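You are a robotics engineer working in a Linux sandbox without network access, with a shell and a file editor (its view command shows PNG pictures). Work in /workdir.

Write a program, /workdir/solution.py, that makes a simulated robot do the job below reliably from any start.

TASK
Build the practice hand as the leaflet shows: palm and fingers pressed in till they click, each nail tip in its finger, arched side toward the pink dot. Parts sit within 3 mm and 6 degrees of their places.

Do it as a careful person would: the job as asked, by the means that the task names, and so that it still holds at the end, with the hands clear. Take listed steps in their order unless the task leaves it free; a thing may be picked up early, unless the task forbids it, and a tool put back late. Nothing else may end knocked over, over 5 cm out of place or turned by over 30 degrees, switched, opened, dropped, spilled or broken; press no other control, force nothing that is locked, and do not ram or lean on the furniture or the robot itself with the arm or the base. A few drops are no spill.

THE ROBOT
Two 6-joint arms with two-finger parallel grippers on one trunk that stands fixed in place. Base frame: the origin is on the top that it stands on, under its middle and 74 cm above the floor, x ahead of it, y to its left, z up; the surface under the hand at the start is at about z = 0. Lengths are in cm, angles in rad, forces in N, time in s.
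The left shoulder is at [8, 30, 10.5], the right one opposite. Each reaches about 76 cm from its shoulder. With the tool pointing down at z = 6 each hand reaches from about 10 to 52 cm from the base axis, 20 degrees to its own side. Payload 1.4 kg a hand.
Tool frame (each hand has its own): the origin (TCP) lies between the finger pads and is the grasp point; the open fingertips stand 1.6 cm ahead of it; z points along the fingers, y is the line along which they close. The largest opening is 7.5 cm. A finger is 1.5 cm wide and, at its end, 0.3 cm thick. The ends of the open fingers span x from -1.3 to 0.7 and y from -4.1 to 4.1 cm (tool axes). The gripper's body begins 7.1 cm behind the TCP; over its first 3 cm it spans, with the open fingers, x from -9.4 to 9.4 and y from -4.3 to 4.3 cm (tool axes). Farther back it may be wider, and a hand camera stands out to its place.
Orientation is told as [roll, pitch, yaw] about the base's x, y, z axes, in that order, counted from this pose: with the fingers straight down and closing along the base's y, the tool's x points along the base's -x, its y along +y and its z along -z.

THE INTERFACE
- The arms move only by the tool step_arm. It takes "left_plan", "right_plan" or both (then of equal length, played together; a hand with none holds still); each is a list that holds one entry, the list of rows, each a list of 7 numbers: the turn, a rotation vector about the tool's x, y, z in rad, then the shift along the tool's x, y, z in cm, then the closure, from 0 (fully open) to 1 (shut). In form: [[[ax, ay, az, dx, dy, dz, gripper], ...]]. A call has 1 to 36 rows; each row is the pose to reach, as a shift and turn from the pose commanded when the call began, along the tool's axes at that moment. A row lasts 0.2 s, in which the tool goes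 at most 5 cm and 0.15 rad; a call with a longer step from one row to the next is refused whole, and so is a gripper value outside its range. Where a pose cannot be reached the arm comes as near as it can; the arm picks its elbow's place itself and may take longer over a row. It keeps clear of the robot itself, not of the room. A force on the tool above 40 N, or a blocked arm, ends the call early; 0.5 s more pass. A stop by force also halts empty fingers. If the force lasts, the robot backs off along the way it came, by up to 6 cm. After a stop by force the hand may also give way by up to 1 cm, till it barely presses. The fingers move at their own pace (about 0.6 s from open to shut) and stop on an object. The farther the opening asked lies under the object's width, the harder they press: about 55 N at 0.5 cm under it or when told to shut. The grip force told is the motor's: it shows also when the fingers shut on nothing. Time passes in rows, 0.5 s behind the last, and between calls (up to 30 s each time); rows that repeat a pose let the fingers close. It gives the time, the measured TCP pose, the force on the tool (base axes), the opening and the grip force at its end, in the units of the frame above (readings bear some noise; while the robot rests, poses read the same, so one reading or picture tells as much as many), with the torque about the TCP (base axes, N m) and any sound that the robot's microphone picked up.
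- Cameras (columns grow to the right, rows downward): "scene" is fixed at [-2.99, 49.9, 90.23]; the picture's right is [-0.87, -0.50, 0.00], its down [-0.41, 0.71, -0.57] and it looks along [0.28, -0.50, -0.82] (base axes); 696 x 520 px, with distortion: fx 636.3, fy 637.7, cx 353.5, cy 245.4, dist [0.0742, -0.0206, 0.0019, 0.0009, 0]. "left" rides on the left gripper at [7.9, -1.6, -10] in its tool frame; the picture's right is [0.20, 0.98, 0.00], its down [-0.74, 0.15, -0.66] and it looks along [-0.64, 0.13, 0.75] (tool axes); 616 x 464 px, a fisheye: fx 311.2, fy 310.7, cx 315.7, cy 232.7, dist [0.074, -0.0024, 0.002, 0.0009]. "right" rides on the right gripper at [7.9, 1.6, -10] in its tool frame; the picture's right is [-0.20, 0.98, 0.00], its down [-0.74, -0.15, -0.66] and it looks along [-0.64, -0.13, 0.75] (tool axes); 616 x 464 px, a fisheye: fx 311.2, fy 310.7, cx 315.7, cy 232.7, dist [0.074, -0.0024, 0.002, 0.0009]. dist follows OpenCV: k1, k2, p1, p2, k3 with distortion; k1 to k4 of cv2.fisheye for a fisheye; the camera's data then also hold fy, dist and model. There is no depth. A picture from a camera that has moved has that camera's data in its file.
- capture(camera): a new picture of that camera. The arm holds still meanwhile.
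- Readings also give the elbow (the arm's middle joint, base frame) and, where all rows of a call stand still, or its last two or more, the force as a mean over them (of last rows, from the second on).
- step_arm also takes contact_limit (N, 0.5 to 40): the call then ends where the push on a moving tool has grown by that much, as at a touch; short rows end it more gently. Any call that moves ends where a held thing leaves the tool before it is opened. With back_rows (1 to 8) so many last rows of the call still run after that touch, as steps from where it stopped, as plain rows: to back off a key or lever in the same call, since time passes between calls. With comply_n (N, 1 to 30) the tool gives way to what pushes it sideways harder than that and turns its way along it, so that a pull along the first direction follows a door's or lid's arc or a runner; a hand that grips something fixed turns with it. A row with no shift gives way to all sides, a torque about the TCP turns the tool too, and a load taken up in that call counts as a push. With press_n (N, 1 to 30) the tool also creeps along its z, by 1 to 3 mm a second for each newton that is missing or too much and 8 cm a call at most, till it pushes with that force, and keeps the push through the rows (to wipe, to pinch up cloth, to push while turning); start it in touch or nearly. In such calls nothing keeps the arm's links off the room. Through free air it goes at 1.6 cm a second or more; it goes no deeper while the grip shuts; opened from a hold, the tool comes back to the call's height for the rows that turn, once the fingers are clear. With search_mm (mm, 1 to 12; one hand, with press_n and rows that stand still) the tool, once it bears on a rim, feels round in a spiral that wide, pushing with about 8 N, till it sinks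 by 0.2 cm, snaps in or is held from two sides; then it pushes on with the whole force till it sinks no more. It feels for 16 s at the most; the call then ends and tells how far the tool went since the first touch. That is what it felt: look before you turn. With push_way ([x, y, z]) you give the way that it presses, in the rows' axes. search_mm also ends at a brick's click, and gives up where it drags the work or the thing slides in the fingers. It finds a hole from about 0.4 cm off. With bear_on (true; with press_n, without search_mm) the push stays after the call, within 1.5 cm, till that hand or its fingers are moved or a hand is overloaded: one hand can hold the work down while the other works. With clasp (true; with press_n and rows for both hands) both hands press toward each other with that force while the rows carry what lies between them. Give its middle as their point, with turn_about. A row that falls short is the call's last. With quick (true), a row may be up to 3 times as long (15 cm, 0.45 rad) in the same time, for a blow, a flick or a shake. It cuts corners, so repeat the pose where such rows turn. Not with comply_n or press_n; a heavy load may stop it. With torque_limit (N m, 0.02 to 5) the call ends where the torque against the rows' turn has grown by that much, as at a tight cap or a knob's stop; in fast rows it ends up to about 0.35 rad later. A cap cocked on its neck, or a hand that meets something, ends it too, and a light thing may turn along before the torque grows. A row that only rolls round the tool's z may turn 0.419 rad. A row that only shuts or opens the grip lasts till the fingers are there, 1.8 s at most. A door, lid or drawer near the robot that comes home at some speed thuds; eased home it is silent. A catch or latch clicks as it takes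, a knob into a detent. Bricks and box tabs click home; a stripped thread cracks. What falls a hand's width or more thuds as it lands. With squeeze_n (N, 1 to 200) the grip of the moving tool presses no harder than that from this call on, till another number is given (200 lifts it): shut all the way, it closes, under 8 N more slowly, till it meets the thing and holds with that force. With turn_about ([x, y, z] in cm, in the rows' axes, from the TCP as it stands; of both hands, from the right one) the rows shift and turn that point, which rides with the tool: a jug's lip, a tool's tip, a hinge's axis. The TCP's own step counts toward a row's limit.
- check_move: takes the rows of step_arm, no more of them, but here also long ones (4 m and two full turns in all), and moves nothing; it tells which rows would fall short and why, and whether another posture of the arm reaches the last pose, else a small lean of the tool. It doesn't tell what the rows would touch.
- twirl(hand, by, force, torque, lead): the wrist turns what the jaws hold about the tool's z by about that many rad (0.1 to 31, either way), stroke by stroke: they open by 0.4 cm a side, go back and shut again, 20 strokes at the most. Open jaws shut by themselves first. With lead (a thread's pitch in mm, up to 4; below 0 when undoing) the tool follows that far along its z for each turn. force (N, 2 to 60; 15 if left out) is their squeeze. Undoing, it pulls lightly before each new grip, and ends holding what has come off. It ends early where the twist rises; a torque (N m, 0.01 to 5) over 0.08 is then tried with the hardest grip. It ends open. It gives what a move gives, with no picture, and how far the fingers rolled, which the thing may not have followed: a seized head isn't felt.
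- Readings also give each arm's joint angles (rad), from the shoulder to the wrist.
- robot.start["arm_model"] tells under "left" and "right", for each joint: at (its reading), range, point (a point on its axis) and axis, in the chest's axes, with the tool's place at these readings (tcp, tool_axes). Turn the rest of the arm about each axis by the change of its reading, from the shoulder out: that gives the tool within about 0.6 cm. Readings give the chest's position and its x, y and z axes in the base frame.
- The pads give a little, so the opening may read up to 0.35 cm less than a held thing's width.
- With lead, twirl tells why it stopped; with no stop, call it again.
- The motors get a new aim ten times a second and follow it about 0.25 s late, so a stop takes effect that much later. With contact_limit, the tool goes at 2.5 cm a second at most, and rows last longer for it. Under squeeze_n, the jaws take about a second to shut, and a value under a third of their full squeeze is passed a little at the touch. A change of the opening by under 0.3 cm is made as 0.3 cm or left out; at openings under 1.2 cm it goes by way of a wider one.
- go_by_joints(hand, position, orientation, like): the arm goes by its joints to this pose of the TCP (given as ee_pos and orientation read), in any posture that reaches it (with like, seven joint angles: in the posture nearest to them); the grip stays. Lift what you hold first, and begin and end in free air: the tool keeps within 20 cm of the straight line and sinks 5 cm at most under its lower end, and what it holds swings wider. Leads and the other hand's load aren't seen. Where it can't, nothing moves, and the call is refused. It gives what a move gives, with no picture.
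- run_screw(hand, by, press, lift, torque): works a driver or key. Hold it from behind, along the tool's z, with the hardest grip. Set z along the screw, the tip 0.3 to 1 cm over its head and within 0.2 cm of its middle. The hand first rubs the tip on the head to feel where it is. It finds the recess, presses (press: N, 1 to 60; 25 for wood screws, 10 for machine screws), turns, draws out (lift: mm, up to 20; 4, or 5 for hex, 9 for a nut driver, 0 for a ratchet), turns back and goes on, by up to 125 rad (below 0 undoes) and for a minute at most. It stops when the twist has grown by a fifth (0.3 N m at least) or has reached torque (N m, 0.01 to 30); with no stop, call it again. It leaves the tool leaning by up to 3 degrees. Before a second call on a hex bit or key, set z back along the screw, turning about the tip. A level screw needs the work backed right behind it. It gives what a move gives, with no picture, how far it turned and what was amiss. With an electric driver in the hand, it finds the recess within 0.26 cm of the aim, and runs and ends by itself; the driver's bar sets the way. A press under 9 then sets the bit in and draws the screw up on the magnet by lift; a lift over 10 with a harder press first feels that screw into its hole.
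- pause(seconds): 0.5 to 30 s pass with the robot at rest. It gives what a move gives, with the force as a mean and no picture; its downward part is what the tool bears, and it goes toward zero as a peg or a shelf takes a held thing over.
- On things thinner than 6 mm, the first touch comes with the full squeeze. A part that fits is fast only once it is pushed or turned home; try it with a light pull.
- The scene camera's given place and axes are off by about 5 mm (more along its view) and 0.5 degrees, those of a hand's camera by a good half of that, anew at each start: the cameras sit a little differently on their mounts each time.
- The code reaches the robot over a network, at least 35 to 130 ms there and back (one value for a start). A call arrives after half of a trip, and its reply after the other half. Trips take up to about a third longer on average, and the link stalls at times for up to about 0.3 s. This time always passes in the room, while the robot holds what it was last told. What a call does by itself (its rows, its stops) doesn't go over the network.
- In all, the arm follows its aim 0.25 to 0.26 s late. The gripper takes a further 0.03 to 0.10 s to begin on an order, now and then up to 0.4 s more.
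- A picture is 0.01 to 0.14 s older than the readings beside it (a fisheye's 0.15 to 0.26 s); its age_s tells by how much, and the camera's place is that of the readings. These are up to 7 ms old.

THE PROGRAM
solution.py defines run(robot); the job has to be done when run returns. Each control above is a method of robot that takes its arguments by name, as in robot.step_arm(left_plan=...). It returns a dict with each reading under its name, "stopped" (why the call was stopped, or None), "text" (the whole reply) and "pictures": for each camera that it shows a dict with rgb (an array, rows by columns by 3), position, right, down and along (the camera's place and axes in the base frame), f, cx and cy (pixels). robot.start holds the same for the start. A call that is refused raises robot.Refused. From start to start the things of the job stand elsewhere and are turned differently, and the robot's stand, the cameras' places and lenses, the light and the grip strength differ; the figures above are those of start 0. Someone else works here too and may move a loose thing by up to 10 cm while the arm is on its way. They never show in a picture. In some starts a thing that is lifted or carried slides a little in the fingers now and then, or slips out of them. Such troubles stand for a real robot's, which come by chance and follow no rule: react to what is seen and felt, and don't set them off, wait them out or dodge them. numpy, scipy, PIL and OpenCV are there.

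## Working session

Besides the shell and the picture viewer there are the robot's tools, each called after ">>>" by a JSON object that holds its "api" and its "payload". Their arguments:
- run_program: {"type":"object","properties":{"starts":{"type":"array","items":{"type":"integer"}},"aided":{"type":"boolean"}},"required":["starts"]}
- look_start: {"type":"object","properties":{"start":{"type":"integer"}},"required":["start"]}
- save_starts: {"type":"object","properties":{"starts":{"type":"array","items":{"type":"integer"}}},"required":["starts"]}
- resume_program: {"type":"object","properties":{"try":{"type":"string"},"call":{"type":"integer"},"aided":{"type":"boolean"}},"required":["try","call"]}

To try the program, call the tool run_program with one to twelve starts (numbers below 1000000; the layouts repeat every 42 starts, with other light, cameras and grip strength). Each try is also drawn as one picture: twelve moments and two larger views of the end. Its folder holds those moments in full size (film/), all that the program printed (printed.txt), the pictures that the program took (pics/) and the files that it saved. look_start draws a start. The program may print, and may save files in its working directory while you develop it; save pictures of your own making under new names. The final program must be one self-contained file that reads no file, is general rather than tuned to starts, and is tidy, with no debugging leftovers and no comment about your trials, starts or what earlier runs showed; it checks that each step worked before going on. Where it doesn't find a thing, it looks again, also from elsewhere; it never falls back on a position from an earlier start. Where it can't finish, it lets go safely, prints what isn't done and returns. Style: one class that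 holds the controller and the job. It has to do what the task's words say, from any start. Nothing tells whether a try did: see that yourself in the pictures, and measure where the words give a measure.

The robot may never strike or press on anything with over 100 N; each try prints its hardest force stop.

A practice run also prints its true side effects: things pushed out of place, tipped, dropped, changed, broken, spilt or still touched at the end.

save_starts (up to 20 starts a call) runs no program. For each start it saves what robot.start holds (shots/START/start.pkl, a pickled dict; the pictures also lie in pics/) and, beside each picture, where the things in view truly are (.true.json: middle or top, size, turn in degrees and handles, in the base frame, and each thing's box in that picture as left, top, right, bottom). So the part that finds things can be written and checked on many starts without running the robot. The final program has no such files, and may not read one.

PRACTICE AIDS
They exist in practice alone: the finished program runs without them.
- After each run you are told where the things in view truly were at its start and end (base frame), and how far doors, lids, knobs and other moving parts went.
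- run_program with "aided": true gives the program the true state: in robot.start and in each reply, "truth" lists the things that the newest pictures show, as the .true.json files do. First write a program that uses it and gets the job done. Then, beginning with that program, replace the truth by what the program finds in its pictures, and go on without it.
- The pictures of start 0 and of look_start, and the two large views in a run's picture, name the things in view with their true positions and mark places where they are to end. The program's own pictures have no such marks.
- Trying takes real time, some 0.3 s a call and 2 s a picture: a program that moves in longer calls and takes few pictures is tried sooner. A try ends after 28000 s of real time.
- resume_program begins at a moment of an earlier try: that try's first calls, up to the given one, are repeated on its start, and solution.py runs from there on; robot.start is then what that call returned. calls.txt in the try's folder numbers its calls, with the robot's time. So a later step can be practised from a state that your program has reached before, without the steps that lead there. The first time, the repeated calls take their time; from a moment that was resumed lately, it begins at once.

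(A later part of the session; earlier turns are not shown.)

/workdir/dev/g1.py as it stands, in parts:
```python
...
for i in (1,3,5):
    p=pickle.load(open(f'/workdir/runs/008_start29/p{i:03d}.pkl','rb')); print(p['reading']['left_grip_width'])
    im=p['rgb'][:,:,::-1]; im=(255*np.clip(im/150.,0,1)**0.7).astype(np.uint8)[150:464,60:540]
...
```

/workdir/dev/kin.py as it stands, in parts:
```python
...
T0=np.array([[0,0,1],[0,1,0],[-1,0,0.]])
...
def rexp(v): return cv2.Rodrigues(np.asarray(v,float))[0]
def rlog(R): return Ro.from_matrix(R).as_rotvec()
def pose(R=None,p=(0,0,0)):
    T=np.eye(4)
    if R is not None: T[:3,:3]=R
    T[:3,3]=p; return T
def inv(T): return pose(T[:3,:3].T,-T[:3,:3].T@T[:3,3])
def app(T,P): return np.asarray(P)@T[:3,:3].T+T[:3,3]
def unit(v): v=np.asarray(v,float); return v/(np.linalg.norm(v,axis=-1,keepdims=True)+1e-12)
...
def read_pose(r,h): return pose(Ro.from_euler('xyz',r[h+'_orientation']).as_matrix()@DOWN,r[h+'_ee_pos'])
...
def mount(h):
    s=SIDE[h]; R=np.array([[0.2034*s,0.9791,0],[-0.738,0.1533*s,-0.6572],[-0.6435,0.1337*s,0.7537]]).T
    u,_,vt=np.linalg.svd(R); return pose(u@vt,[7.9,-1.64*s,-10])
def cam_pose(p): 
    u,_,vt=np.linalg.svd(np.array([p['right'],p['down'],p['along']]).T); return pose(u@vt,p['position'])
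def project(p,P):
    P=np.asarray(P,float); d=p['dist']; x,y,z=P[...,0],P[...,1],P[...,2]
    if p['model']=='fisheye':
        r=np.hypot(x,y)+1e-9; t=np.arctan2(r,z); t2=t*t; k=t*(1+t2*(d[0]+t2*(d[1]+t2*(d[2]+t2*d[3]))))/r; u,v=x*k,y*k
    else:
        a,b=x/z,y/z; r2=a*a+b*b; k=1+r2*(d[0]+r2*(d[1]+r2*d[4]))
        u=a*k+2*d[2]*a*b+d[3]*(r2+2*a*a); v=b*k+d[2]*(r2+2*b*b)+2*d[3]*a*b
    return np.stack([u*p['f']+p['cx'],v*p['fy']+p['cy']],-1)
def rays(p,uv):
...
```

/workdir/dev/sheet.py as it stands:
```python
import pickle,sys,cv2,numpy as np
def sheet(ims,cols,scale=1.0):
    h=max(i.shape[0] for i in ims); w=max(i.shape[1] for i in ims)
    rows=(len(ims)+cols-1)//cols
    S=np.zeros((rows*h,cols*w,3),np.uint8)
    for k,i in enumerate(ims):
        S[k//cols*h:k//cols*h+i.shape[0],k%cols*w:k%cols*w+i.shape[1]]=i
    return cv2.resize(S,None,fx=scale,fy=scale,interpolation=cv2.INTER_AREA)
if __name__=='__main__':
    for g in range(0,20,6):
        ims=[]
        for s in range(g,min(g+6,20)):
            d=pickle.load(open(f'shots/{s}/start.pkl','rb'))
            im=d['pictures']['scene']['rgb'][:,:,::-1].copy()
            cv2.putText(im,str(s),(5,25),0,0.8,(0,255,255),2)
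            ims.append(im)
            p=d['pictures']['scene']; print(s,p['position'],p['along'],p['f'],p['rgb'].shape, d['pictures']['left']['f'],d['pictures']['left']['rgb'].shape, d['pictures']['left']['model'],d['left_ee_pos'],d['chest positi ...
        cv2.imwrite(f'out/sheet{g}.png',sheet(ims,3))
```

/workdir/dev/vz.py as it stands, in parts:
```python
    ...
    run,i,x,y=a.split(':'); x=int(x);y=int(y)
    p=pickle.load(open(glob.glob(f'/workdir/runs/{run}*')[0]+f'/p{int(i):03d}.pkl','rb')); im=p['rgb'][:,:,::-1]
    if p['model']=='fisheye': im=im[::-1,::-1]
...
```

View /workdir/out/a.png

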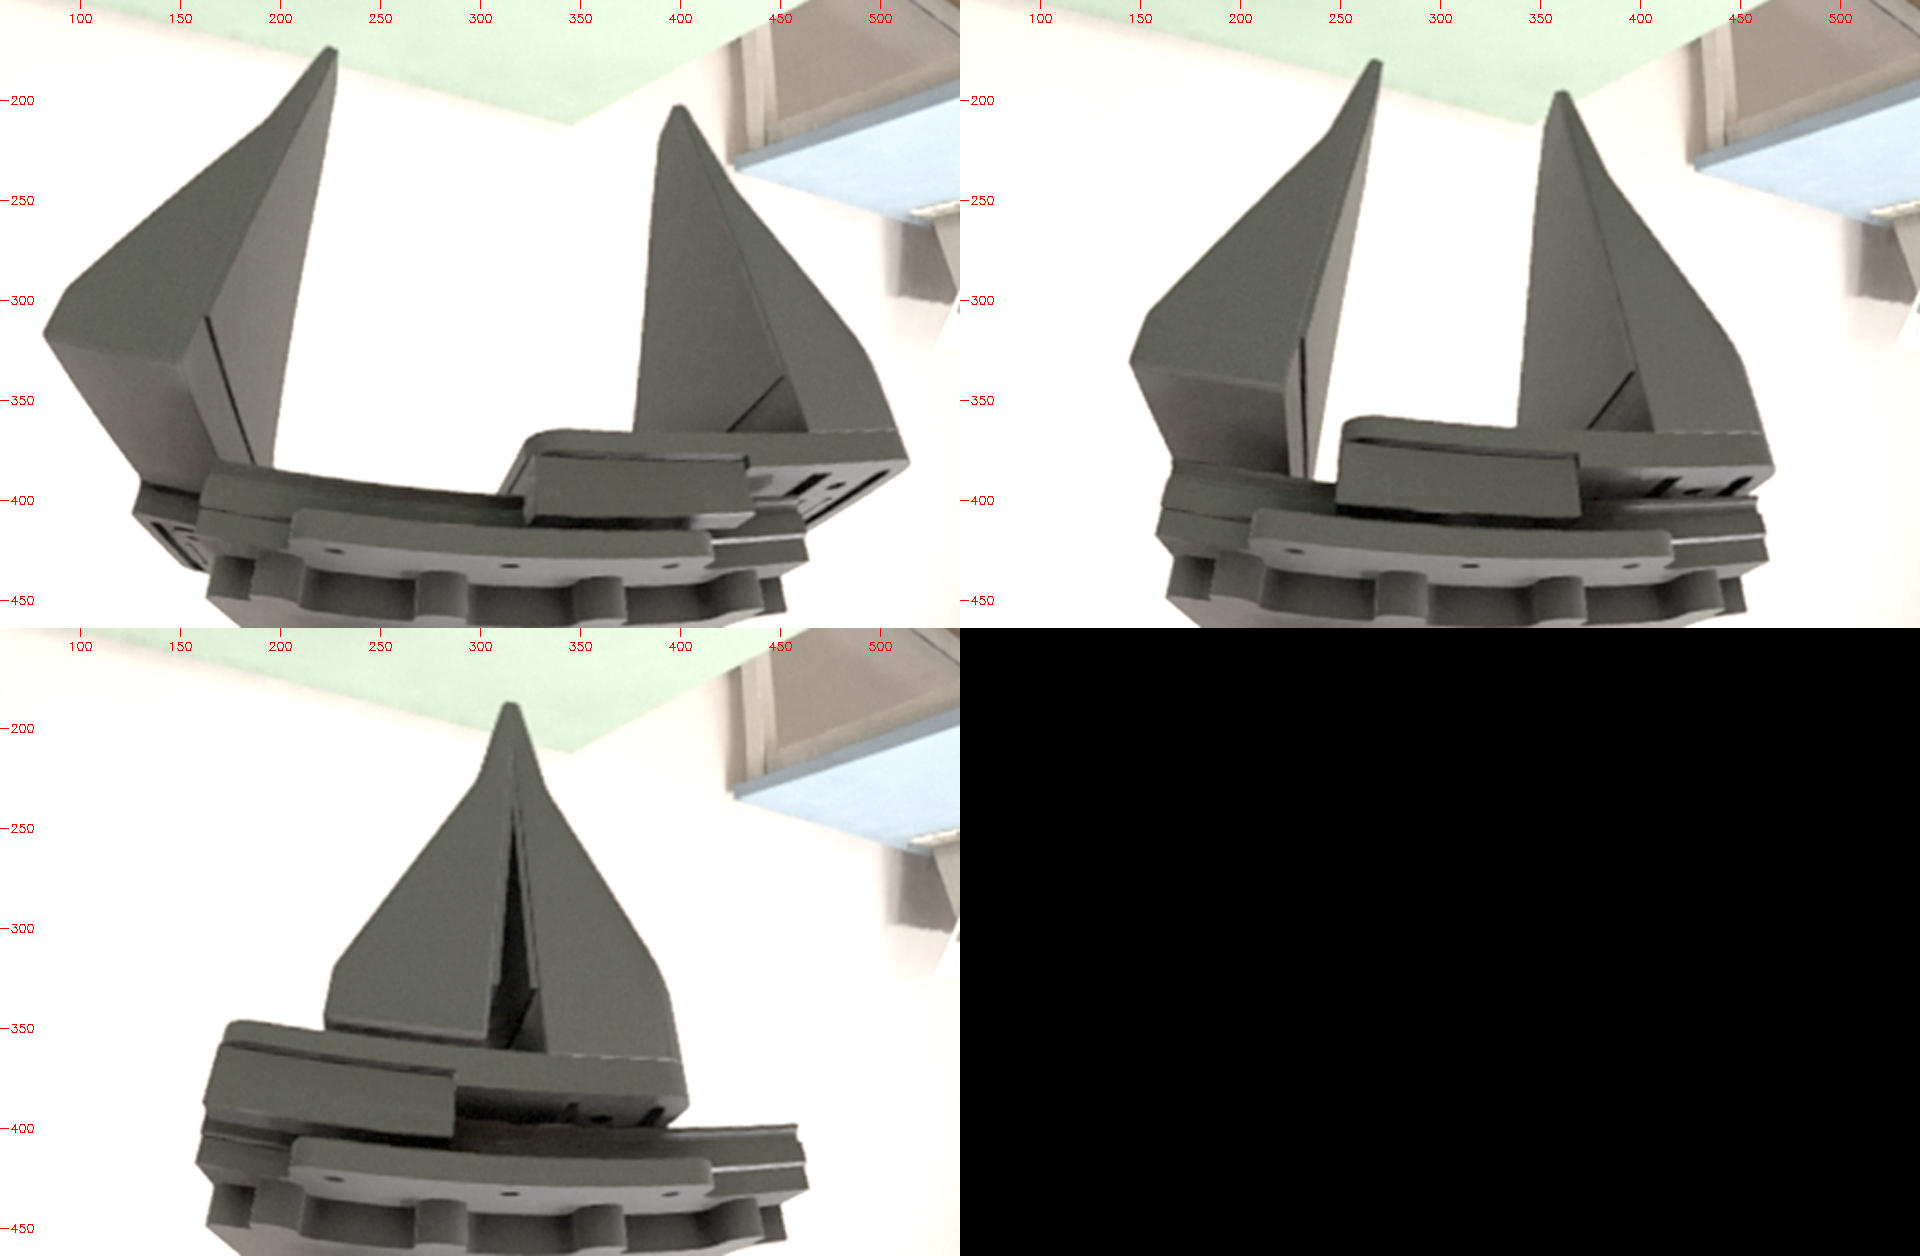

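```bash
cd /workdir/dev
cat > vis.py <<'E'
from kin import *

def mesh(V,F,crease=0.7):
    V=np.asarray(V,float); F=np.asarray(F)
    N=unit(np.cross(V[F[:,1]]-V[F[:,0]],V[F[:,2]]-V[F[:,0]]))
    E=np.sort(np.stack([F,np.roll(F,-1,1)],-1).reshape(-1,2),1); key=E[:,0]*len(V)+E[:,1]
    _,a=np.unique(key,return_index=True); _,b=np.unique(key[::-1],return_index=True); b=len(key)-1-b
    EF=np.stack([a//3,b//3],1)
    sharp=(a==b)|((N[EF[:,0]]*N[EF[:,1]]).sum(1)<np.cos(crease))
    return dict(V=V,F=F,N=N,E=E[a],EF=EF,sharp=sharp)
def loft(rings,crease=0.7):
    rings=np.asarray(rings,float); m,n=rings.shape[:2]
    i=(np.arange(m-1)[:,None]*n+np.arange(n)).ravel(); j=(np.arange(m-1)[:,None]*n+(np.arange(n)+1)%n).ravel()
    k=np.arange(n); k1=(k+1)%n; c=np.full(n,m*n)
    F=np.vstack([np.c_[i,j,j+n],np.c_[i,j+n,i+n],np.c_[c,k1,k],np.c_[c+1,k+(m-1)*n,k1+(m-1)*n]])
    V=np.vstack([rings.reshape(-1,3),rings[0].mean(0),rings[-1].mean(0)])
    if np.linalg.det(V[F]).sum()<0: F=F[:,::-1]
    return mesh(V,F,crease)
def patch(ring,up=True):
    n=len(ring); k=np.arange(n); F=np.c_[np.full(n,n),k,(k+1)%n]
    return mesh(np.vstack([ring,np.mean(ring,0)]),F if up else F[:,::-1])
def oval(a,b,z,x=0,y=0,n=32,power=2):
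    t=np.arange(n)*2*np.pi/n; c,s=np.cos(t),np.sin(t); r=(abs(c)**power+abs(s)**power)**(-1/power)
    return np.c_[x+a*r*c,y+b*r*s,np.full(n,float(z))]
def rect(a,b,z,x=0,y=0): return np.array([[x+a,y+b,z],[x-a,y+b,z],[x-a,y-b,z],[x+a,y-b,z]],float)
def join(*parts):
    out={k:[] for k in parts[0]}; v=f=0
    for m in parts:
        for k in out: out[k].append(m[k]+{'F':v,'E':v,'EF':f}.get(k,0) if k in('F','E','EF') else m[k])
        v+=len(m['V']); f+=len(m['F'])
    return {k:np.concatenate(x) for k,x in out.items()}
def moved(m,T): return dict(m,V=app(T,m['V']),N=m['N']@T[:3,:3].T)
def paint(m,tone): return dict(m,tone=np.full(len(m['E']),tone))

def contour(pic,m,T,gap=3.0):
    "sample points on outline and creases of mesh m at pose T in the camera frame"
    V=app(T,m['V']); front=((m['N']@T[:3,:3].T)*V[m['F'][:,0]]).sum(1)<0
    f=front[m['EF']]; rim=f[:,0]!=f[:,1]
    e=np.flatnonzero((rim|(m['sharp']&f[:,0]))&(m['tone']>=0))
    uv=project(pic,V[m['E'][e]]); L=np.linalg.norm(uv[:,0]-uv[:,1],axis=1)*(V[m['E'][e],2].min(1)>0.5); cum=np.r_[0,np.cumsum(L)]
    s=np.arange(gap/2,cum[-1],gap); k=np.searchsorted(cum,s)-1; t=((s-cum[k])/L[k])[:,None]; e=e[k]
    A,B=V[m['E'][e,0]],V[m['E'][e,1]]; P=A+(B-A)*t; uv=project(pic,P)
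    d=unit(project(pic,P+0.01*unit(B-A))-uv); n=np.c_[d[:,1],-d[:,0]]
    Fv=V[m['F'][np.where(front[m['EF'][e,0]],m['EF'][e,0],m['EF'][e,1])]].mean(1)
    n*=-np.sign(((project(pic,P+0.01*unit(Fv-P))-uv)*n).sum(1))[:,None]
    return dict(P=P,uv=uv,n=n,e=e,t=t,tone=m['tone'][e],rim=rim[e]|(m['EF'][e,0]==m['EF'][e,1]))
def depth(D,m,T):
    "distance along unit rays D to the mesh m at pose T (inf where missed)"
    V=app(T,m['V']); out=np.full(len(D),np.inf); c=V.mean(0); r=np.linalg.norm(V-c,axis=1).max(); dc=np.linalg.norm(c)
    k=np.flatnonzero(D@c>np.sqrt(dc*dc-r*r)) if dc>r else np.arange(len(D))
    if not len(k): return out
    N=m['N']@T[:3,:3].T; t=V[m['F']]; off=(N*t[:,0]).sum(1); t,N,off=t[off<0],N[off<0],off[off<0]
    d=D[k].astype(np.float32); hit=np.ones((len(k),len(t)),bool)
    for a in range(3): hit&=d@np.cross(t[:,a],t[:,(a+1)%3]).T.astype(np.float32)<=0
    i,j=np.nonzero(hit); np.minimum.at(out,k[i],off[j]/np.minimum((D[k[i]]*N[j]).sum(1),-1e-9))
    return out
def pick(c,k): return {a:b[k] for a,b in c.items()}
def visible(pic,c,items,own,pad=2.5):
    h,w=pic['rgb'].shape[:2]
    c=pick(c,(c['uv']>4).all(1)&(c['uv']<[w-5,h-5]).all(1)&(np.hypot(c['uv'][:,0]-pic['cx'],c['uv'][:,1]-pic['cy'])<(360 if pic['model']=='fisheye' else 999)))
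    r=np.linalg.norm(c['P'],axis=1); D=c['P']/r[:,None]; ok=np.ones(len(r),bool)
    side=np.vstack([rays(pic,c['uv']+s*pad*c['n']) for s in(-1,1)])
    for k,(m,T) in enumerate(items):
        ok&=depth(D,m,T)>r-0.12
        if k!=own: ok&=(depth(side,m,T).reshape(2,-1)>r-0.4).all(0)
    return pick(c,ok)
OPP=np.array([[0.3,0.5,0.2],[1.6,-1.6,0],[0.5,0.5,-1.0]],np.float32)
def prepare(pic):
    if 'soft' not in pic: pic['soft']=cv2.GaussianBlur(pic['rgb'].astype(np.float32),(0,0),0.6)
    return pic
def edges(pic,c,reach,keep=4):
    "strongest colour steps across the contour: offsets (px) and strengths"
    s=np.arange(-reach-2,reach+2.01,0.5); tan=np.c_[-c['n'][:,1],c['n'][:,0]]; prof=0
    for a in(-1,0,1):
        xy=((c['uv']+a*tan)[:,None]+s[:,None]*c['n'][:,None]).astype(np.float32)
        prof=prof+cv2.remap(pic['soft'],xy[...,0],xy[...,1],cv2.INTER_CUBIC,borderMode=cv2.BORDER_REPLICATE)/3
    f=prof@OPP.T; g=np.linalg.norm(f[:,3:]-f[:,:-3],axis=2); at=(s[3:]+s[:-3])/2
    lum=(f[:,3:,0]+f[:,:-3,0])/2+25
    peak=(g[:,1:-1]>g[:,:-2])&(g[:,1:-1]>=g[:,2:]); val=np.where(peak,(g/lum)[:,1:-1],0)
    k=np.argsort(-val*np.exp(-0.5*(at[1:-1]/reach)**2),axis=1)[:,:keep]; i=np.arange(len(k))[:,None]
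    a,b,d=g[i,k],g[i,k+1],g[i,k+2]
    off=at[k+1]+0.25*np.clip((a-d)/np.minimum(a-2*b+d,-1e-6),-2,2)
    inner=prof[i,np.maximum(k-2,0)]; outer=prof[i,np.minimum(k+7,len(s)-1)]
    return off,val[i,k],inner,outer
def node(T,sp=None,sr=None):
    n=dict(T=T.copy(),T0=T.copy(),W=None)
    if sp is not None: n['W']=np.diag(1/np.r_[np.ones(3)*sp,np.ones(3)*sr]**2)
    return n
def twist(T): return np.r_[T[:3,3],rlog(T[:3,:3])]
def nudge(x): return pose(rexp(x[3:]),x[:3])
def slopes(pic,P,n):
    uv=project(pic,P); return uv,np.stack([((project(pic,P+0.001*a)-uv)*n).sum(1)*1000 for a in np.eye(3)],1)
def trust(c,val,inner,outer): return val**2/(val**2+0.06**2)
def measure(view,reach,gap):
    pic,cam,bodies=view; prepare(pic); C=inv(cam['T']); items=[(m,C@b['T']) for m,b,_ in bodies]; out=[]
    for k,(m,b,use) in enumerate(bodies):
        if not use: continue
        c=visible(pic,contour(pic,m,items[k][1],gap),items,k)
        if len(c['P']):
            c['off'],val,inner,outer=edges(pic,c,reach); c['w']=trust(c,val,inner,outer)*np.sqrt(val/(val.max(1,keepdims=True)+1e-6)); c['X']=app(inv(items[k][1]),c['P']); c['val']=val; c['inner']=inner; c['outer']=outer
            out.append(dict(c=c,pic=pic,cam=cam,body=b,k=k,use=use))
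    return out
def residual(o,sigma):
    c=o['c']; T=inv(o['cam']['T'])@o['body']['T']; P=app(T,c['X']); uv,g=slopes(o['pic'],P,c['n'])
    r=c['off']-((uv-c['uv'])*c['n']).sum(1)[:,None]; p=c['w']*np.exp(-0.5*(r/sigma)**2)
    w=p.sum(1)/(p.sum(1)+0.15); p=p**2; r=(p*r).sum(1)/(p.sum(1)+1e-12)
    gb=g@T[:3,:3]
    return r,w,-np.c_[g,np.cross(P,g)],np.c_[gb,np.cross(c['X'],gb)]
def fit(views,reaches=(12,6,3,2),gap=3.0):
    free=[]
    for pic,cam,bodies in views:
        for n in [cam]+[b for _,b,_ in bodies]:
            if n['W'] is not None and not any(n is f for f in free): free.append(n)
    slot={id(n):slice(6*k,6*k+6) for k,n in enumerate(free)}; size=6*len(free)
    for reach in reaches:
        obs=[o for v in views for o in measure(v,reach,gap)]
        for sigma in np.geomspace(reach/2,max(reach/6,0.6),5):
            H=np.zeros((size,size)); b=np.zeros(size)
            for n in free: s=slot[id(n)]; H[s,s]+=n['W']; b[s]-=n['W']@twist(inv(n['T0'])@n['T'])
            for o in obs:
                r,w,Jc,Jb=residual(o,sigma); J=np.zeros((len(r),size)); o['r'],o['w']=r,w
                if id(o['cam']) in slot: J[:,slot[id(o['cam'])]]+=Jc
                if id(o['body']) in slot: J[:,slot[id(o['body'])]]+=Jb
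                w=w*o['use']/(1.5*sigma)**2; H+=J.T@(J*w[:,None]); b+=J.T@(w*r)
            x=np.linalg.solve(H,b)
            for n in free: n['T']=n['T']@nudge(x[slot[id(n)]])
    C=np.linalg.inv(H)
    for n in free: n['C']=C[slot[id(n)],slot[id(n)]]
    return obs
def shift_search(view,reach=40):
    "turn the camera so that the contours lie best on the picture's edges"
    pic,cam,bodies=view; obs=measure(view,2,4.0)
    if not obs: return
    uv=np.vstack([o['c']['uv'] for o in obs]); n=np.vstack([o['c']['n'] for o in obs])
    f=cv2.GaussianBlur(pic['soft'],(0,0),1.5)@OPP.T; lum=f[...,:1]+25; gy,gx=np.gradient(f,axis=(0,1)); gx/=lum; gy/=lum
    D=rays(pic,uv); best=(-1,None); h,w=f.shape[:2]; mid=unit(D.mean(0)); e1=unit(np.cross(mid,[0,1,0])); e2=np.cross(mid,e1)
    J=np.stack([(project(pic,D@rexp(1e-3*e).T)-uv)*1e3 for e in(e1,e2)],-1)
    g=np.arange(-reach,reach+1,2.5)/pic['f']; G=np.stack(np.meshgrid(g,g),-1).reshape(-1,2)
    xy=np.rint(uv+np.einsum('nij,gj->gni',J,G)).astype(int); x=np.clip(xy[...,0],0,w-1); y=np.clip(xy[...,1],0,h-1)
    s=np.linalg.norm(gx[y,x]*n[:,:1]+gy[y,x]*n[:,1:],axis=2); t=np.linalg.norm(gx[y,x]*n[:,1:]-gy[y,x]*n[:,:1],axis=2)
    s=np.maximum(s-t,0); s=(s/(s+0.04)).mean(1)
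    a=G[np.argmax(s)]; cam['T']=cam['T']@pose(rexp(-a[0]*e1-a[1]*e2))
def draw(view,obs=None,sc=2,box=None):
    pic,cam,bodies=view; obs=obs or measure(view,2,2.0); im=(255*(pic['rgb'][:,:,::-1]/255.)**0.75).astype(np.uint8)
    obs=[o for o in obs if o['pic'] is pic]
    if box is None:
        uv=np.vstack([o['c']['uv'] for o in obs]) if obs else np.array([[0,0],[615,463]]); box=np.r_[uv.min(0)-12,uv.max(0)+12].astype(int)
    box=np.clip(box,0,[im.shape[1],im.shape[0]]*2)
    if sc>20: sc=sc/max(box[2]-box[0],box[3]-box[1])
    im=cv2.resize(im[box[1]:box[3],box[0]:box[2]],None,fx=sc,fy=sc,interpolation=cv2.INTER_CUBIC)
    for o in obs:
        c=o['c']; uv=project(pic,app(inv(o['cam']['T'])@o['body']['T'],c['X'])); w=residual(o,0.7)[1]
        for p,a in zip(uv,w): cv2.circle(im,tuple(np.rint(((p-box[:2]+.5)*sc-.5)*16).astype(int)),14,(0,255,0) if a>0.5 else (0,0,255),-1,cv2.LINE_AA,4)
    return im[::-1,::-1].copy() if pic['model']=='fisheye' else im
def shape_fit(make,par,views_of,rounds=(4,3,2,2,2),prior=0.3,fixed=(),gap=2.0,verbose=True):
    "make(par)->dict of meshes; views_of(meshes)->views; optimises par with the free nodes"
    names=[k for k in par if k not in fixed]; p0=dict(par)
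    for reach in rounds:
        M=make(par); views=views_of(M); dM=[make(dict(par,**{k:par[k]+1e-3})) for k in names]
        free=[]
        for pic,cam,bodies in views:
            for n in [cam]+[b for _,b,_ in bodies]:
                if n['W'] is not None and not any(n is f for f in free): free.append(n)
        slot={id(n):slice(6*k,6*k+6) for k,n in enumerate(free)}; size=6*len(free)+len(names); obs=[]
        for v in views:
            for o in measure(v,reach,gap):
                m=v[2][o['k']][0]; key=[k for k in M if M[k] is m]; c=o['c']; o['dX']=np.zeros((len(c['e']),3,len(names)))
                if key:
                    E=m['E'][c['e']]
                    for j,D in enumerate(dM): dV=(D[key[0]]['V']-m['V'])*1e3; o['dX'][:,:,j]=dV[E[:,0]]*(1-c['t'])+dV[E[:,1]]*c['t']
                obs.append(o)
        for sigma in np.geomspace(reach/2,max(reach/6,0.5),4):
            H=np.zeros((size,size)); b=np.zeros(size); s0=6*len(free); R=[];W=[]
            for n in free: s=slot[id(n)]; H[s,s]+=n['W']; b[s]-=n['W']@twist(inv(n['T0'])@n['T'])
            for j,k in enumerate(names): H[s0+j,s0+j]+=1/prior**2; b[s0+j]-=(par[k]-p0[k])/prior**2
            for o in obs:
                r,w,Jc,Jb=residual(o,sigma); o['r'],o['w']=r,w; R.append(r);W.append(w); idx=list(range(s0,size)); J=[np.einsum('ni,nij->nj',Jb[:,:3],o['dX'])]
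                if o['cam'] is o['body']: pass
                else:
                  for n,Jn in((o['cam'],Jc),(o['body'],Jb)):
                    if id(n) in slot: idx+=list(range(size))[slot[id(n)]]; J.append(Jn)
                J=np.hstack(J); w=w/(1.5*sigma)**2; H[np.ix_(idx,idx)]+=J.T@(J*w[:,None]); b[idx]+=J.T@(w*r)
            x=np.linalg.solve(H,b)
            for n in free: n['T']=n['T']@nudge(x[slot[id(n)]])
            for j,k in enumerate(names): par[k]+=x[s0+j]
            for o in obs: o['c']['X']=o['c']['X']+o['dX']@x[s0:]
        R=np.concatenate(R);W=np.concatenate(W)
        if verbose: print('reach',reach,'rms',np.sqrt((W*R*R).sum()/W.sum()).round(3),'w',W.mean().round(3))
    sd=np.sqrt(np.diag(np.linalg.inv(H)))[s0:]
    if verbose: print(', '.join(f'{k}={par[k]:.3f}({s:.3f})' for k,s in zip(names,sd)))
    return par,views,obs
def load(run,i):
    import pickle,glob
    return pickle.load(open(glob.glob(f'/workdir/runs/{run}*')[0]+f'/p{i:03d}.pkl','rb'))
E
cat > g2.py <<'E'
from vis import *
from sheet import sheet
import pickle
np.set_printoptions(precision=3,suppress=True,linewidth=200)
par=dict(zt=1.6,xt0=-0.8,xt1=0.5,it=0.0,ot=0.25, zk=-0.8,ok=0.65, zs=-5.2,os=2.3, zb=-6.3,ob=2.4,xb0=-8.0,xb1=0.7,ib=0.3)
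def jaw(p,s):
    R=[]
    for z,o in((p['zt'],p['ot']),(p['zk'],p['ok']),(p['zs'],p['os']),(p['zb'],p['ob'])):
        t=(p['zt']-z)/(p['zt']-p['zb']); x0=p['xt0']+t*(p['xb0']-p['xt0']); x1=p['xt1']+t*(p['xb1']-p['xt1']); i=p['it']+t*(p['ib']-p['it'])
        R.append([[x1,s*i,z],[x1,s*o,z],[x0,s*(i+0.3),z],[x0,s*i,z]])
    m=paint(loft(R,9),0); m['tone'][(m['V'][m['E'],2].max(1)<p['zb']+0.01)]=-1
    return m
body=paint(loft([rect(5,5.5,-6.25,-4.0),rect(5,5.5,-12,-4.0)]),0)
pics=[]
for run in('008_start3','008_start4','008_start29'):
    for h,ids in(('left',(1,3,5)),('right',(2,4,6))):
        cam=node(mount(h),0.3,0.006)
        for i in ids:
            p=load(run,i); pics.append((p,cam,p['reading'][h+'_grip_width'],h,run))
origin=node(np.eye(4))
def make(p):
    return {(w,s):moved(jaw(p,s),pose(None,[0,s*w/2,0])) for w in set(x[2] for x in pics) for s in(-1,1)}
def views_of(M): return [(p,cam,[(M[w,1],origin,1),(M[w,-1],origin,1),(body,origin,0)]) for p,cam,w,_,_ in pics]
par,views,obs=shape_fit(make,par,views_of,rounds=(16,12,8,6,4,3,2,2),prior=1.0)
for p,cam,w,h,run in pics[::3]: print(run,h,twist(inv(mount(h))@cam['T']),cam['T'][:3,3],'reported',(inv(read_pose(p['reading'],h))@cam_pose(p))[:3,3])
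cv2.imwrite('../out/a.png',sheet([draw(v,obs,1.5,[60,150,560,400]) for v in views[6:12]],3))
E
time python3 g2.py
```

```text
reach 16 rms 0.968 w 0.857
reach 12 rms 1.016 w 0.805
reach 8 rms 0.851 w 0.789
reach 6 rms 0.751 w 0.8
reach 4 rms 0.655 w 0.672
reach 3 rms 0.537 w 0.663
reach 2 rms 0.505 w 0.721
reach 2 rms 0.505 w 0.71
zt=1.117(0.120), xt0=-0.559(0.122), xt1=0.804(0.122), it=-0.051(0.002), ot=0.184(0.003), zk=-1.591(0.121), ok=0.650(0.005), zs=-5.563(0.120), os=2.252(0.003), zb=-6.578(0.199), ob=1.488(0.122), xb0=-6.904(0.176), xb1=0.941(0.119), ib=0.210(0.006)
008_start3 left [ 0.272 -0.141 -0.018 -0.005 -0.002 -0.001] [ 8.071 -1.398 -9.921] reported [  7.928  -1.613 -10.067]
008_start3 right [-0.179  0.242 -0.072 -0.003  0.011  0.005] [  7.804   1.437 -10.213] reported [ 7.975  1.584 -9.991]
008_start4 left [ 0.005 -0.053  0.153 -0.004 -0.004  0.003] [ 7.842 -1.622 -9.849] reported [  7.824  -1.704 -10.031]
008_start4 right [-0.167  0.013 -0.052 -0.002  0.01  -0.   ] [  7.958   1.481 -10.047] reported [ 7.862  1.592 -9.96 ]
008_start29 left [ 0.215  0.081  0.128 -0.003 -0.004  0.008] [ 7.801 -1.4   -9.957] reported [  7.965  -1.66  -10.087]
008_start29 right [ 0.094 -0.008  0.2    0.001  0.008 -0.003] [ 7.758  1.707 -9.844] reported [  7.969   1.609 -10.009]
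real	0m2.921s
user	0m2.505s
sys	0m0.272s
```

View /workdir/out/a.png

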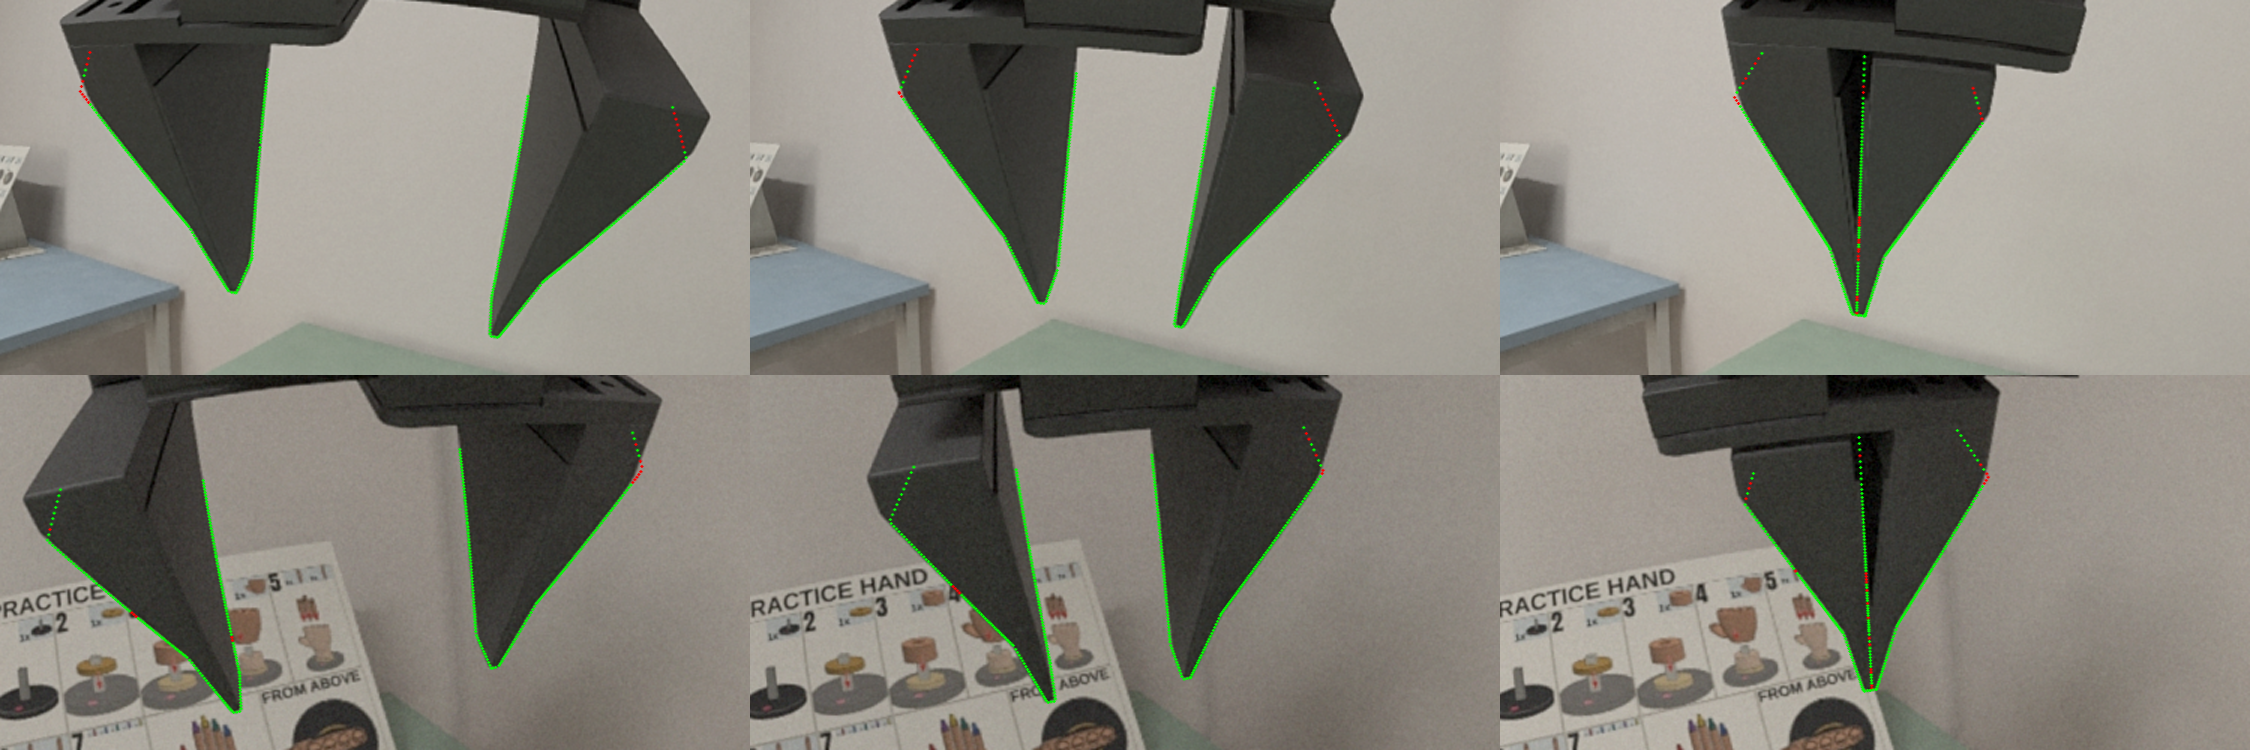

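```bash
cd /workdir/dev; cat > g2.py <<'E'
from vis import *
from sheet import sheet
import pickle
np.set_printoptions(precision=3,suppress=True,linewidth=200)
par=dict(zt=1.117,xt0=-0.56,xt1=0.8,it=-0.05,ot=0.18, zk=-1.59,ok=0.65, zs=-5.0,os=2.03, xb0=-5.6,xb1=0.9,ib=0.16,w75=7.5,w38=3.8)
def jaw(p,s):
    R=[]
    for z,o in((p['zt'],p['ot']),(p['zk'],p['ok']),(p['zs'],p['os'])):
        t=(p['zt']-z)/(p['zt']-p['zs']); x0=p['xt0']+t*(p['xb0']-p['xt0']); x1=p['xt1']+t*(p['xb1']-p['xt1']); i=p['it']+t*(p['ib']-p['it'])
        R.append([[x1,s*i,z],[x1,s*o,z],[x0,s*(i+0.3),z],[x0,s*i,z]])
    m=paint(loft(R,9),0); m['tone'][(m['V'][m['E'],2].max(1)<p['zs']+0.01)]=-1
    return m
body=paint(loft([rect(5,5.5,-6.25,-4.0),rect(5,5.5,-12,-4.0)]),0)
pics=[];cams=[]
for run in('008_start3','008_start4','008_start29'):
    for h,ids in(('left',(1,3,5)),('right',(2,4,6))):
        cam=node(mount(h),0.2,0.004); cams.append((h,cam,None))
        for i,w in zip(ids,('w75','w38',0)):
            p=load(run,i); pics.append((p,cam,w,h,run))
for s in range(42):
    d=pickle.load(open(f'../shots/{s}/start.pkl','rb'))
    for h in SIDE:
        cam=node(mount(h),0.2,0.004); pics.append((d['pictures'][h],cam,'w75',h,s)); cams.append((h,cam,(inv(read_pose(d,h))@cam_pose(d['pictures'][h]))[:3,3]))
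origin=node(np.eye(4))
def make(p):
    return {(w,s):moved(jaw(p,s),pose(None,[0,s*p.get(w,0)/2,0])) for w in ('w75','w38',0) for s in(-1,1)}
def views_of(M): return [(p,cam,[(M[w,1],origin,int(w!=0)),(M[w,-1],origin,int(w!=0)),(body,origin,0)]) for p,cam,w,_,_ in pics]
import sys
par,views,obs=shape_fit(make,par,views_of,rounds=(16,12,8,6,4,3,2,2),prior=1.0,fixed=['zs']+sys.argv[1:],gap=3)
for h in SIDE:
    X=np.array([np.r_[c['T'][:3,3],twist(inv(mount(h))@c['T'])[3:]] for hh,c,r in cams if hh==h and r is not None]); Rp=np.array([r for hh,c,r in cams if hh==h and r is not None])
    print(h,X.mean(0),X.std(0),'rep',Rp.mean(0),Rp.std(0),[np.corrcoef(X[:,k],Rp[:,k])[0,1].round(2) for k in range(3)])
E
python3 g2.py | tail -4;  python3 g2.py w75 w38 | tail -4
python3 - <<'E'
from vis import *
np.set_printoptions(precision=3,suppress=True,linewidth=200)
for i in (1,3,5,7,8,9,10):
    p=load('008_start4',i); print(twist(inv(mount('left'))@inv(read_pose(p['reading'],'left'))@cam_pose(p)))
E
```

```text
reach 2 rms 0.265 w 0.839
zt=0.856(0.140), xt0=-0.134(0.105), xt1=1.076(0.090), it=-0.131(0.278), ot=0.139(0.278), zk=-1.672(0.108), ok=0.593(0.278), os=1.983(0.286), xb0=-5.279(0.227), xb1=1.072(0.089), ib=0.125(0.278), w75=7.335(0.558), w38=3.834(0.555)
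left [  7.917  -1.543 -10.006  -0.      0.      0.001] [0.231 0.164 0.288 0.002 0.002 0.003] rep [  7.856  -1.626 -10.048] [0.08  0.07  0.019] [np.float64(-0.04), np.float64(0.12), np.float64(-0.14)]
right [  7.887   1.538 -10.016   0.001   0.001  -0.001] [0.281 0.175 0.261 0.002 0.002 0.002] rep [ 7.864  1.635 -9.967] [0.073 0.066 0.022] [np.float64(-0.34), np.float64(-0.04), np.float64(0.09)]
reach 2 rms 0.269 w 0.837
zt=1.463(0.024), xt0=-0.586(0.023), xt1=0.695(0.023), it=-0.015(0.003), ot=0.269(0.004), zk=-1.194(0.024), ok=0.750(0.004), os=2.344(0.013), xb0=-6.284(0.035), xb1=0.678(0.023), ib=0.273(0.005)
left [  7.919  -1.624 -10.007  -0.      0.      0.002] [0.244 0.173 0.304 0.002 0.002 0.003] rep [  7.856  -1.626 -10.048] [0.08  0.07  0.019] [np.float64(-0.04), np.float64(0.12), np.float64(-0.14)]
right [  7.887   1.618 -10.018   0.001   0.002  -0.001] [0.298 0.184 0.275 0.002 0.002 0.002] rep [ 7.864  1.635 -9.967] [0.073 0.066 0.022] [np.float64(-0.34), np.float64(-0.04), np.float64(0.09)]
[-0.078  0.067  0.017  0.002 -0.    -0.001]
[-0.1    0.057  0.032  0.003  0.    -0.   ]
[-0.071  0.064  0.032  0.003 -0.001 -0.001]
[-0.063 -0.01   0.008  0.002  0.    -0.   ]
[-0.037 -0.016  0.035  0.002 -0.001 -0.001]
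[ 0.006  0.105  0.03   0.001 -0.002 -0.002]
[-0.077 -0.005  0.002  0.002 -0.001 -0.001]
```

```bash
cd /workdir/dev; cat > models.py <<'E'
from vis import *
DARK,SKIN,GOLD,WOOD,STEEL,PINK,HOLE=range(7)
def jaw(s):
    R=[[[0.69,s*i,z],[0.69,s*o,z],[x,s*(i+0.3),z],[x,s*i,z]] for z,x,i,o in((1.463,-0.586,-0.015,0.269),(-1.194,-2.93,0.103,0.75),(-5.0,-6.284,0.273,2.344),(-5.6,-6.8,0.3,2.6),(-7,-8.0,0.35,2.7))]
    m=paint(loft(R,9),DARK); m['tone'][m['V'][m['E'],2].min(1)<-5.01]=-1; return m
JAW={s:jaw(s) for s in(-1,1)}
BODY=paint(loft([rect(5,5.5,-6.1,-4.0),rect(5,5.5,-12,-4.0)]),-1)
def gripper(w): return join(*[moved(JAW[s],pose(None,[0,s*w/2,0])) for s in(-1,1)],BODY)
P_STAND=dict(r=6.2,h=1.5,c=0.15,a=0.8,b=0.5,top=7.5,k=0.12,dy=-4.3,dr=0.85)
def stand(p=P_STAND):
    disc=paint(loft([oval(p['r'],p['r'],0,n=96),oval(p['r'],p['r'],p['h']-p['c'],n=96),oval(p['r']-p['c'],p['r']-p['c'],p['h'],n=96)],9),DARK)
    post=paint(loft([rect(p['a'],p['b'],p['h']-.2),rect(p['a'],p['b'],p['top']-p['k']),rect(p['a']-p['k'],p['b']-p['k'],p['top'])],9),STEEL)
    dot=paint(patch(oval(p['dr'],p['dr'],p['h']+0.02,0,p['dy'])),PINK)
    return join(disc,post,dot)
E
cat > s1.py <<'E'
from models import *
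from sheet import sheet
import pickle
np.set_printoptions(precision=3,suppress=True,linewidth=200)
origin=node(np.eye(4)); S=stand(); G=gripper(7.5); data=[]
for run,pos in(('008_start4',(36,5,0)),('008_start29',(36,5,0))):
    SN=node(pose(rz(-np.pi/2),pos))
    M={}
    for h,ids in(('left',(1,3)),('right',(2,4))):
        cam=node(mount(h),0.25,0.003); fit([(load(run,i),cam,[(gripper(w),origin,1)]) for i,w in zip(ids,(7.5,3.8))],(16,8,4,2)); M[h]=cam['T']; print(h,cam['T'][:3,3])
    for i in range(7,51):
        p=load(run,i); h=p['cam']; Tr=read_pose(p['reading'],h)
        if i in(7,8,9,10,29,30,31): print(p['position']-(Tr@mount(h))[:3,3])
        cam=node(Tr@M[h],1.5,0.08); v=(p,cam,[(S,SN,1),(moved(G,inv(M[h])),cam,0)])
        shift_search(v); obs=fit([v],(14,8,4,2)); data.append(dict(run=run,i=i,h=h,p=p,cam=cam,SN=SN,M=M[h],w=obs[0]['w'].mean()))
print(np.array([d['w'] for d in data]).round(2))
good=[d for d in data if d['w']>0.6]
for d in good: d['G']=moved(G,inv(d['M']))
par,views,obs=shape_fit(lambda p:{'s':stand(p)},dict(P_STAND),lambda M:[(d['p'],d['cam'],[(M['s'],d['SN'],1),(d['G'],d['cam'],0)]) for d in good],rounds=(6,4,3,2,2),fixed=('r','c'))
cv2.imwrite('../out/a.png',sheet([draw(v,obs,400) for v in views[::8]][:8],4))
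pickle.dump([dict(run=d['run'],h=d['h'],i=d['i'],cam=d['cam']['T'],M=d['M'],reading=d['p']['reading']) for d in good],open('cams.pkl','wb'))
E
time python3 s1.py
```

```text
left [ 7.845 -1.718 -9.688]
right [ 7.951  1.582 -9.871]
[ 0.056 -0.022  0.022]
[ 0.052 -0.012  0.001]
[ 0.091 -0.039  0.045]
[ 0.056 -0.049  0.022]
[-0.019 -0.    -0.029]
[ 0.08  -0.095 -0.038]
[ 0.072 -0.081 -0.017]
left [ 7.805 -1.489 -9.795]
right [ 7.768  1.813 -9.681]
[-0.075  0.015  0.03 ]
[-0.089  0.004  0.026]
[-0.053 -0.048  0.029]
[-0.06   0.013  0.042]
[-0.075  0.065 -0.029]
[-0.057 -0.041 -0.022]
[-0.074 -0.037 -0.05 ]
[0.83 0.79 0.79 0.81 0.81 0.81 0.81 0.81 0.79 0.81 0.79 0.84 0.79 0.84 0.81 0.81 0.82 0.82 0.79 0.8  0.79 0.8  0.83 0.8  0.81 0.79 0.8  0.82 0.79 0.81 0.81 0.8  0.8  0.81 0.81 0.78 0.81 0.78 0.81
 0.82 0.8  0.81 0.81 0.82 0.83 0.8  0.78 0.82 0.82 0.82 0.79 0.82 0.79 0.8  0.8  0.82 0.79 0.83 0.82 0.81 0.81 0.81 0.8  0.81 0.8  0.79 0.83 0.79 0.81 0.81 0.77 0.83 0.8  0.8  0.8  0.8  0.79 0.82
 0.8  0.79 0.79 0.79 0.81 0.81 0.81 0.8  0.8  0.81]
reach 6 rms 0.281 w 0.852
reach 4 rms 0.249 w 0.841
reach 3 rms 0.227 w 0.83
reach 2 rms 0.226 w 0.83
reach 2 rms 0.225 w 0.83
h=1.350(0.010), a=0.798(0.002), b=0.506(0.002), top=7.554(0.045), k=0.209(0.047), dy=-4.422(0.003), dr=0.820(0.002)
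real	0m9.939s
user	0m8.868s
sys	0m1.173s
```

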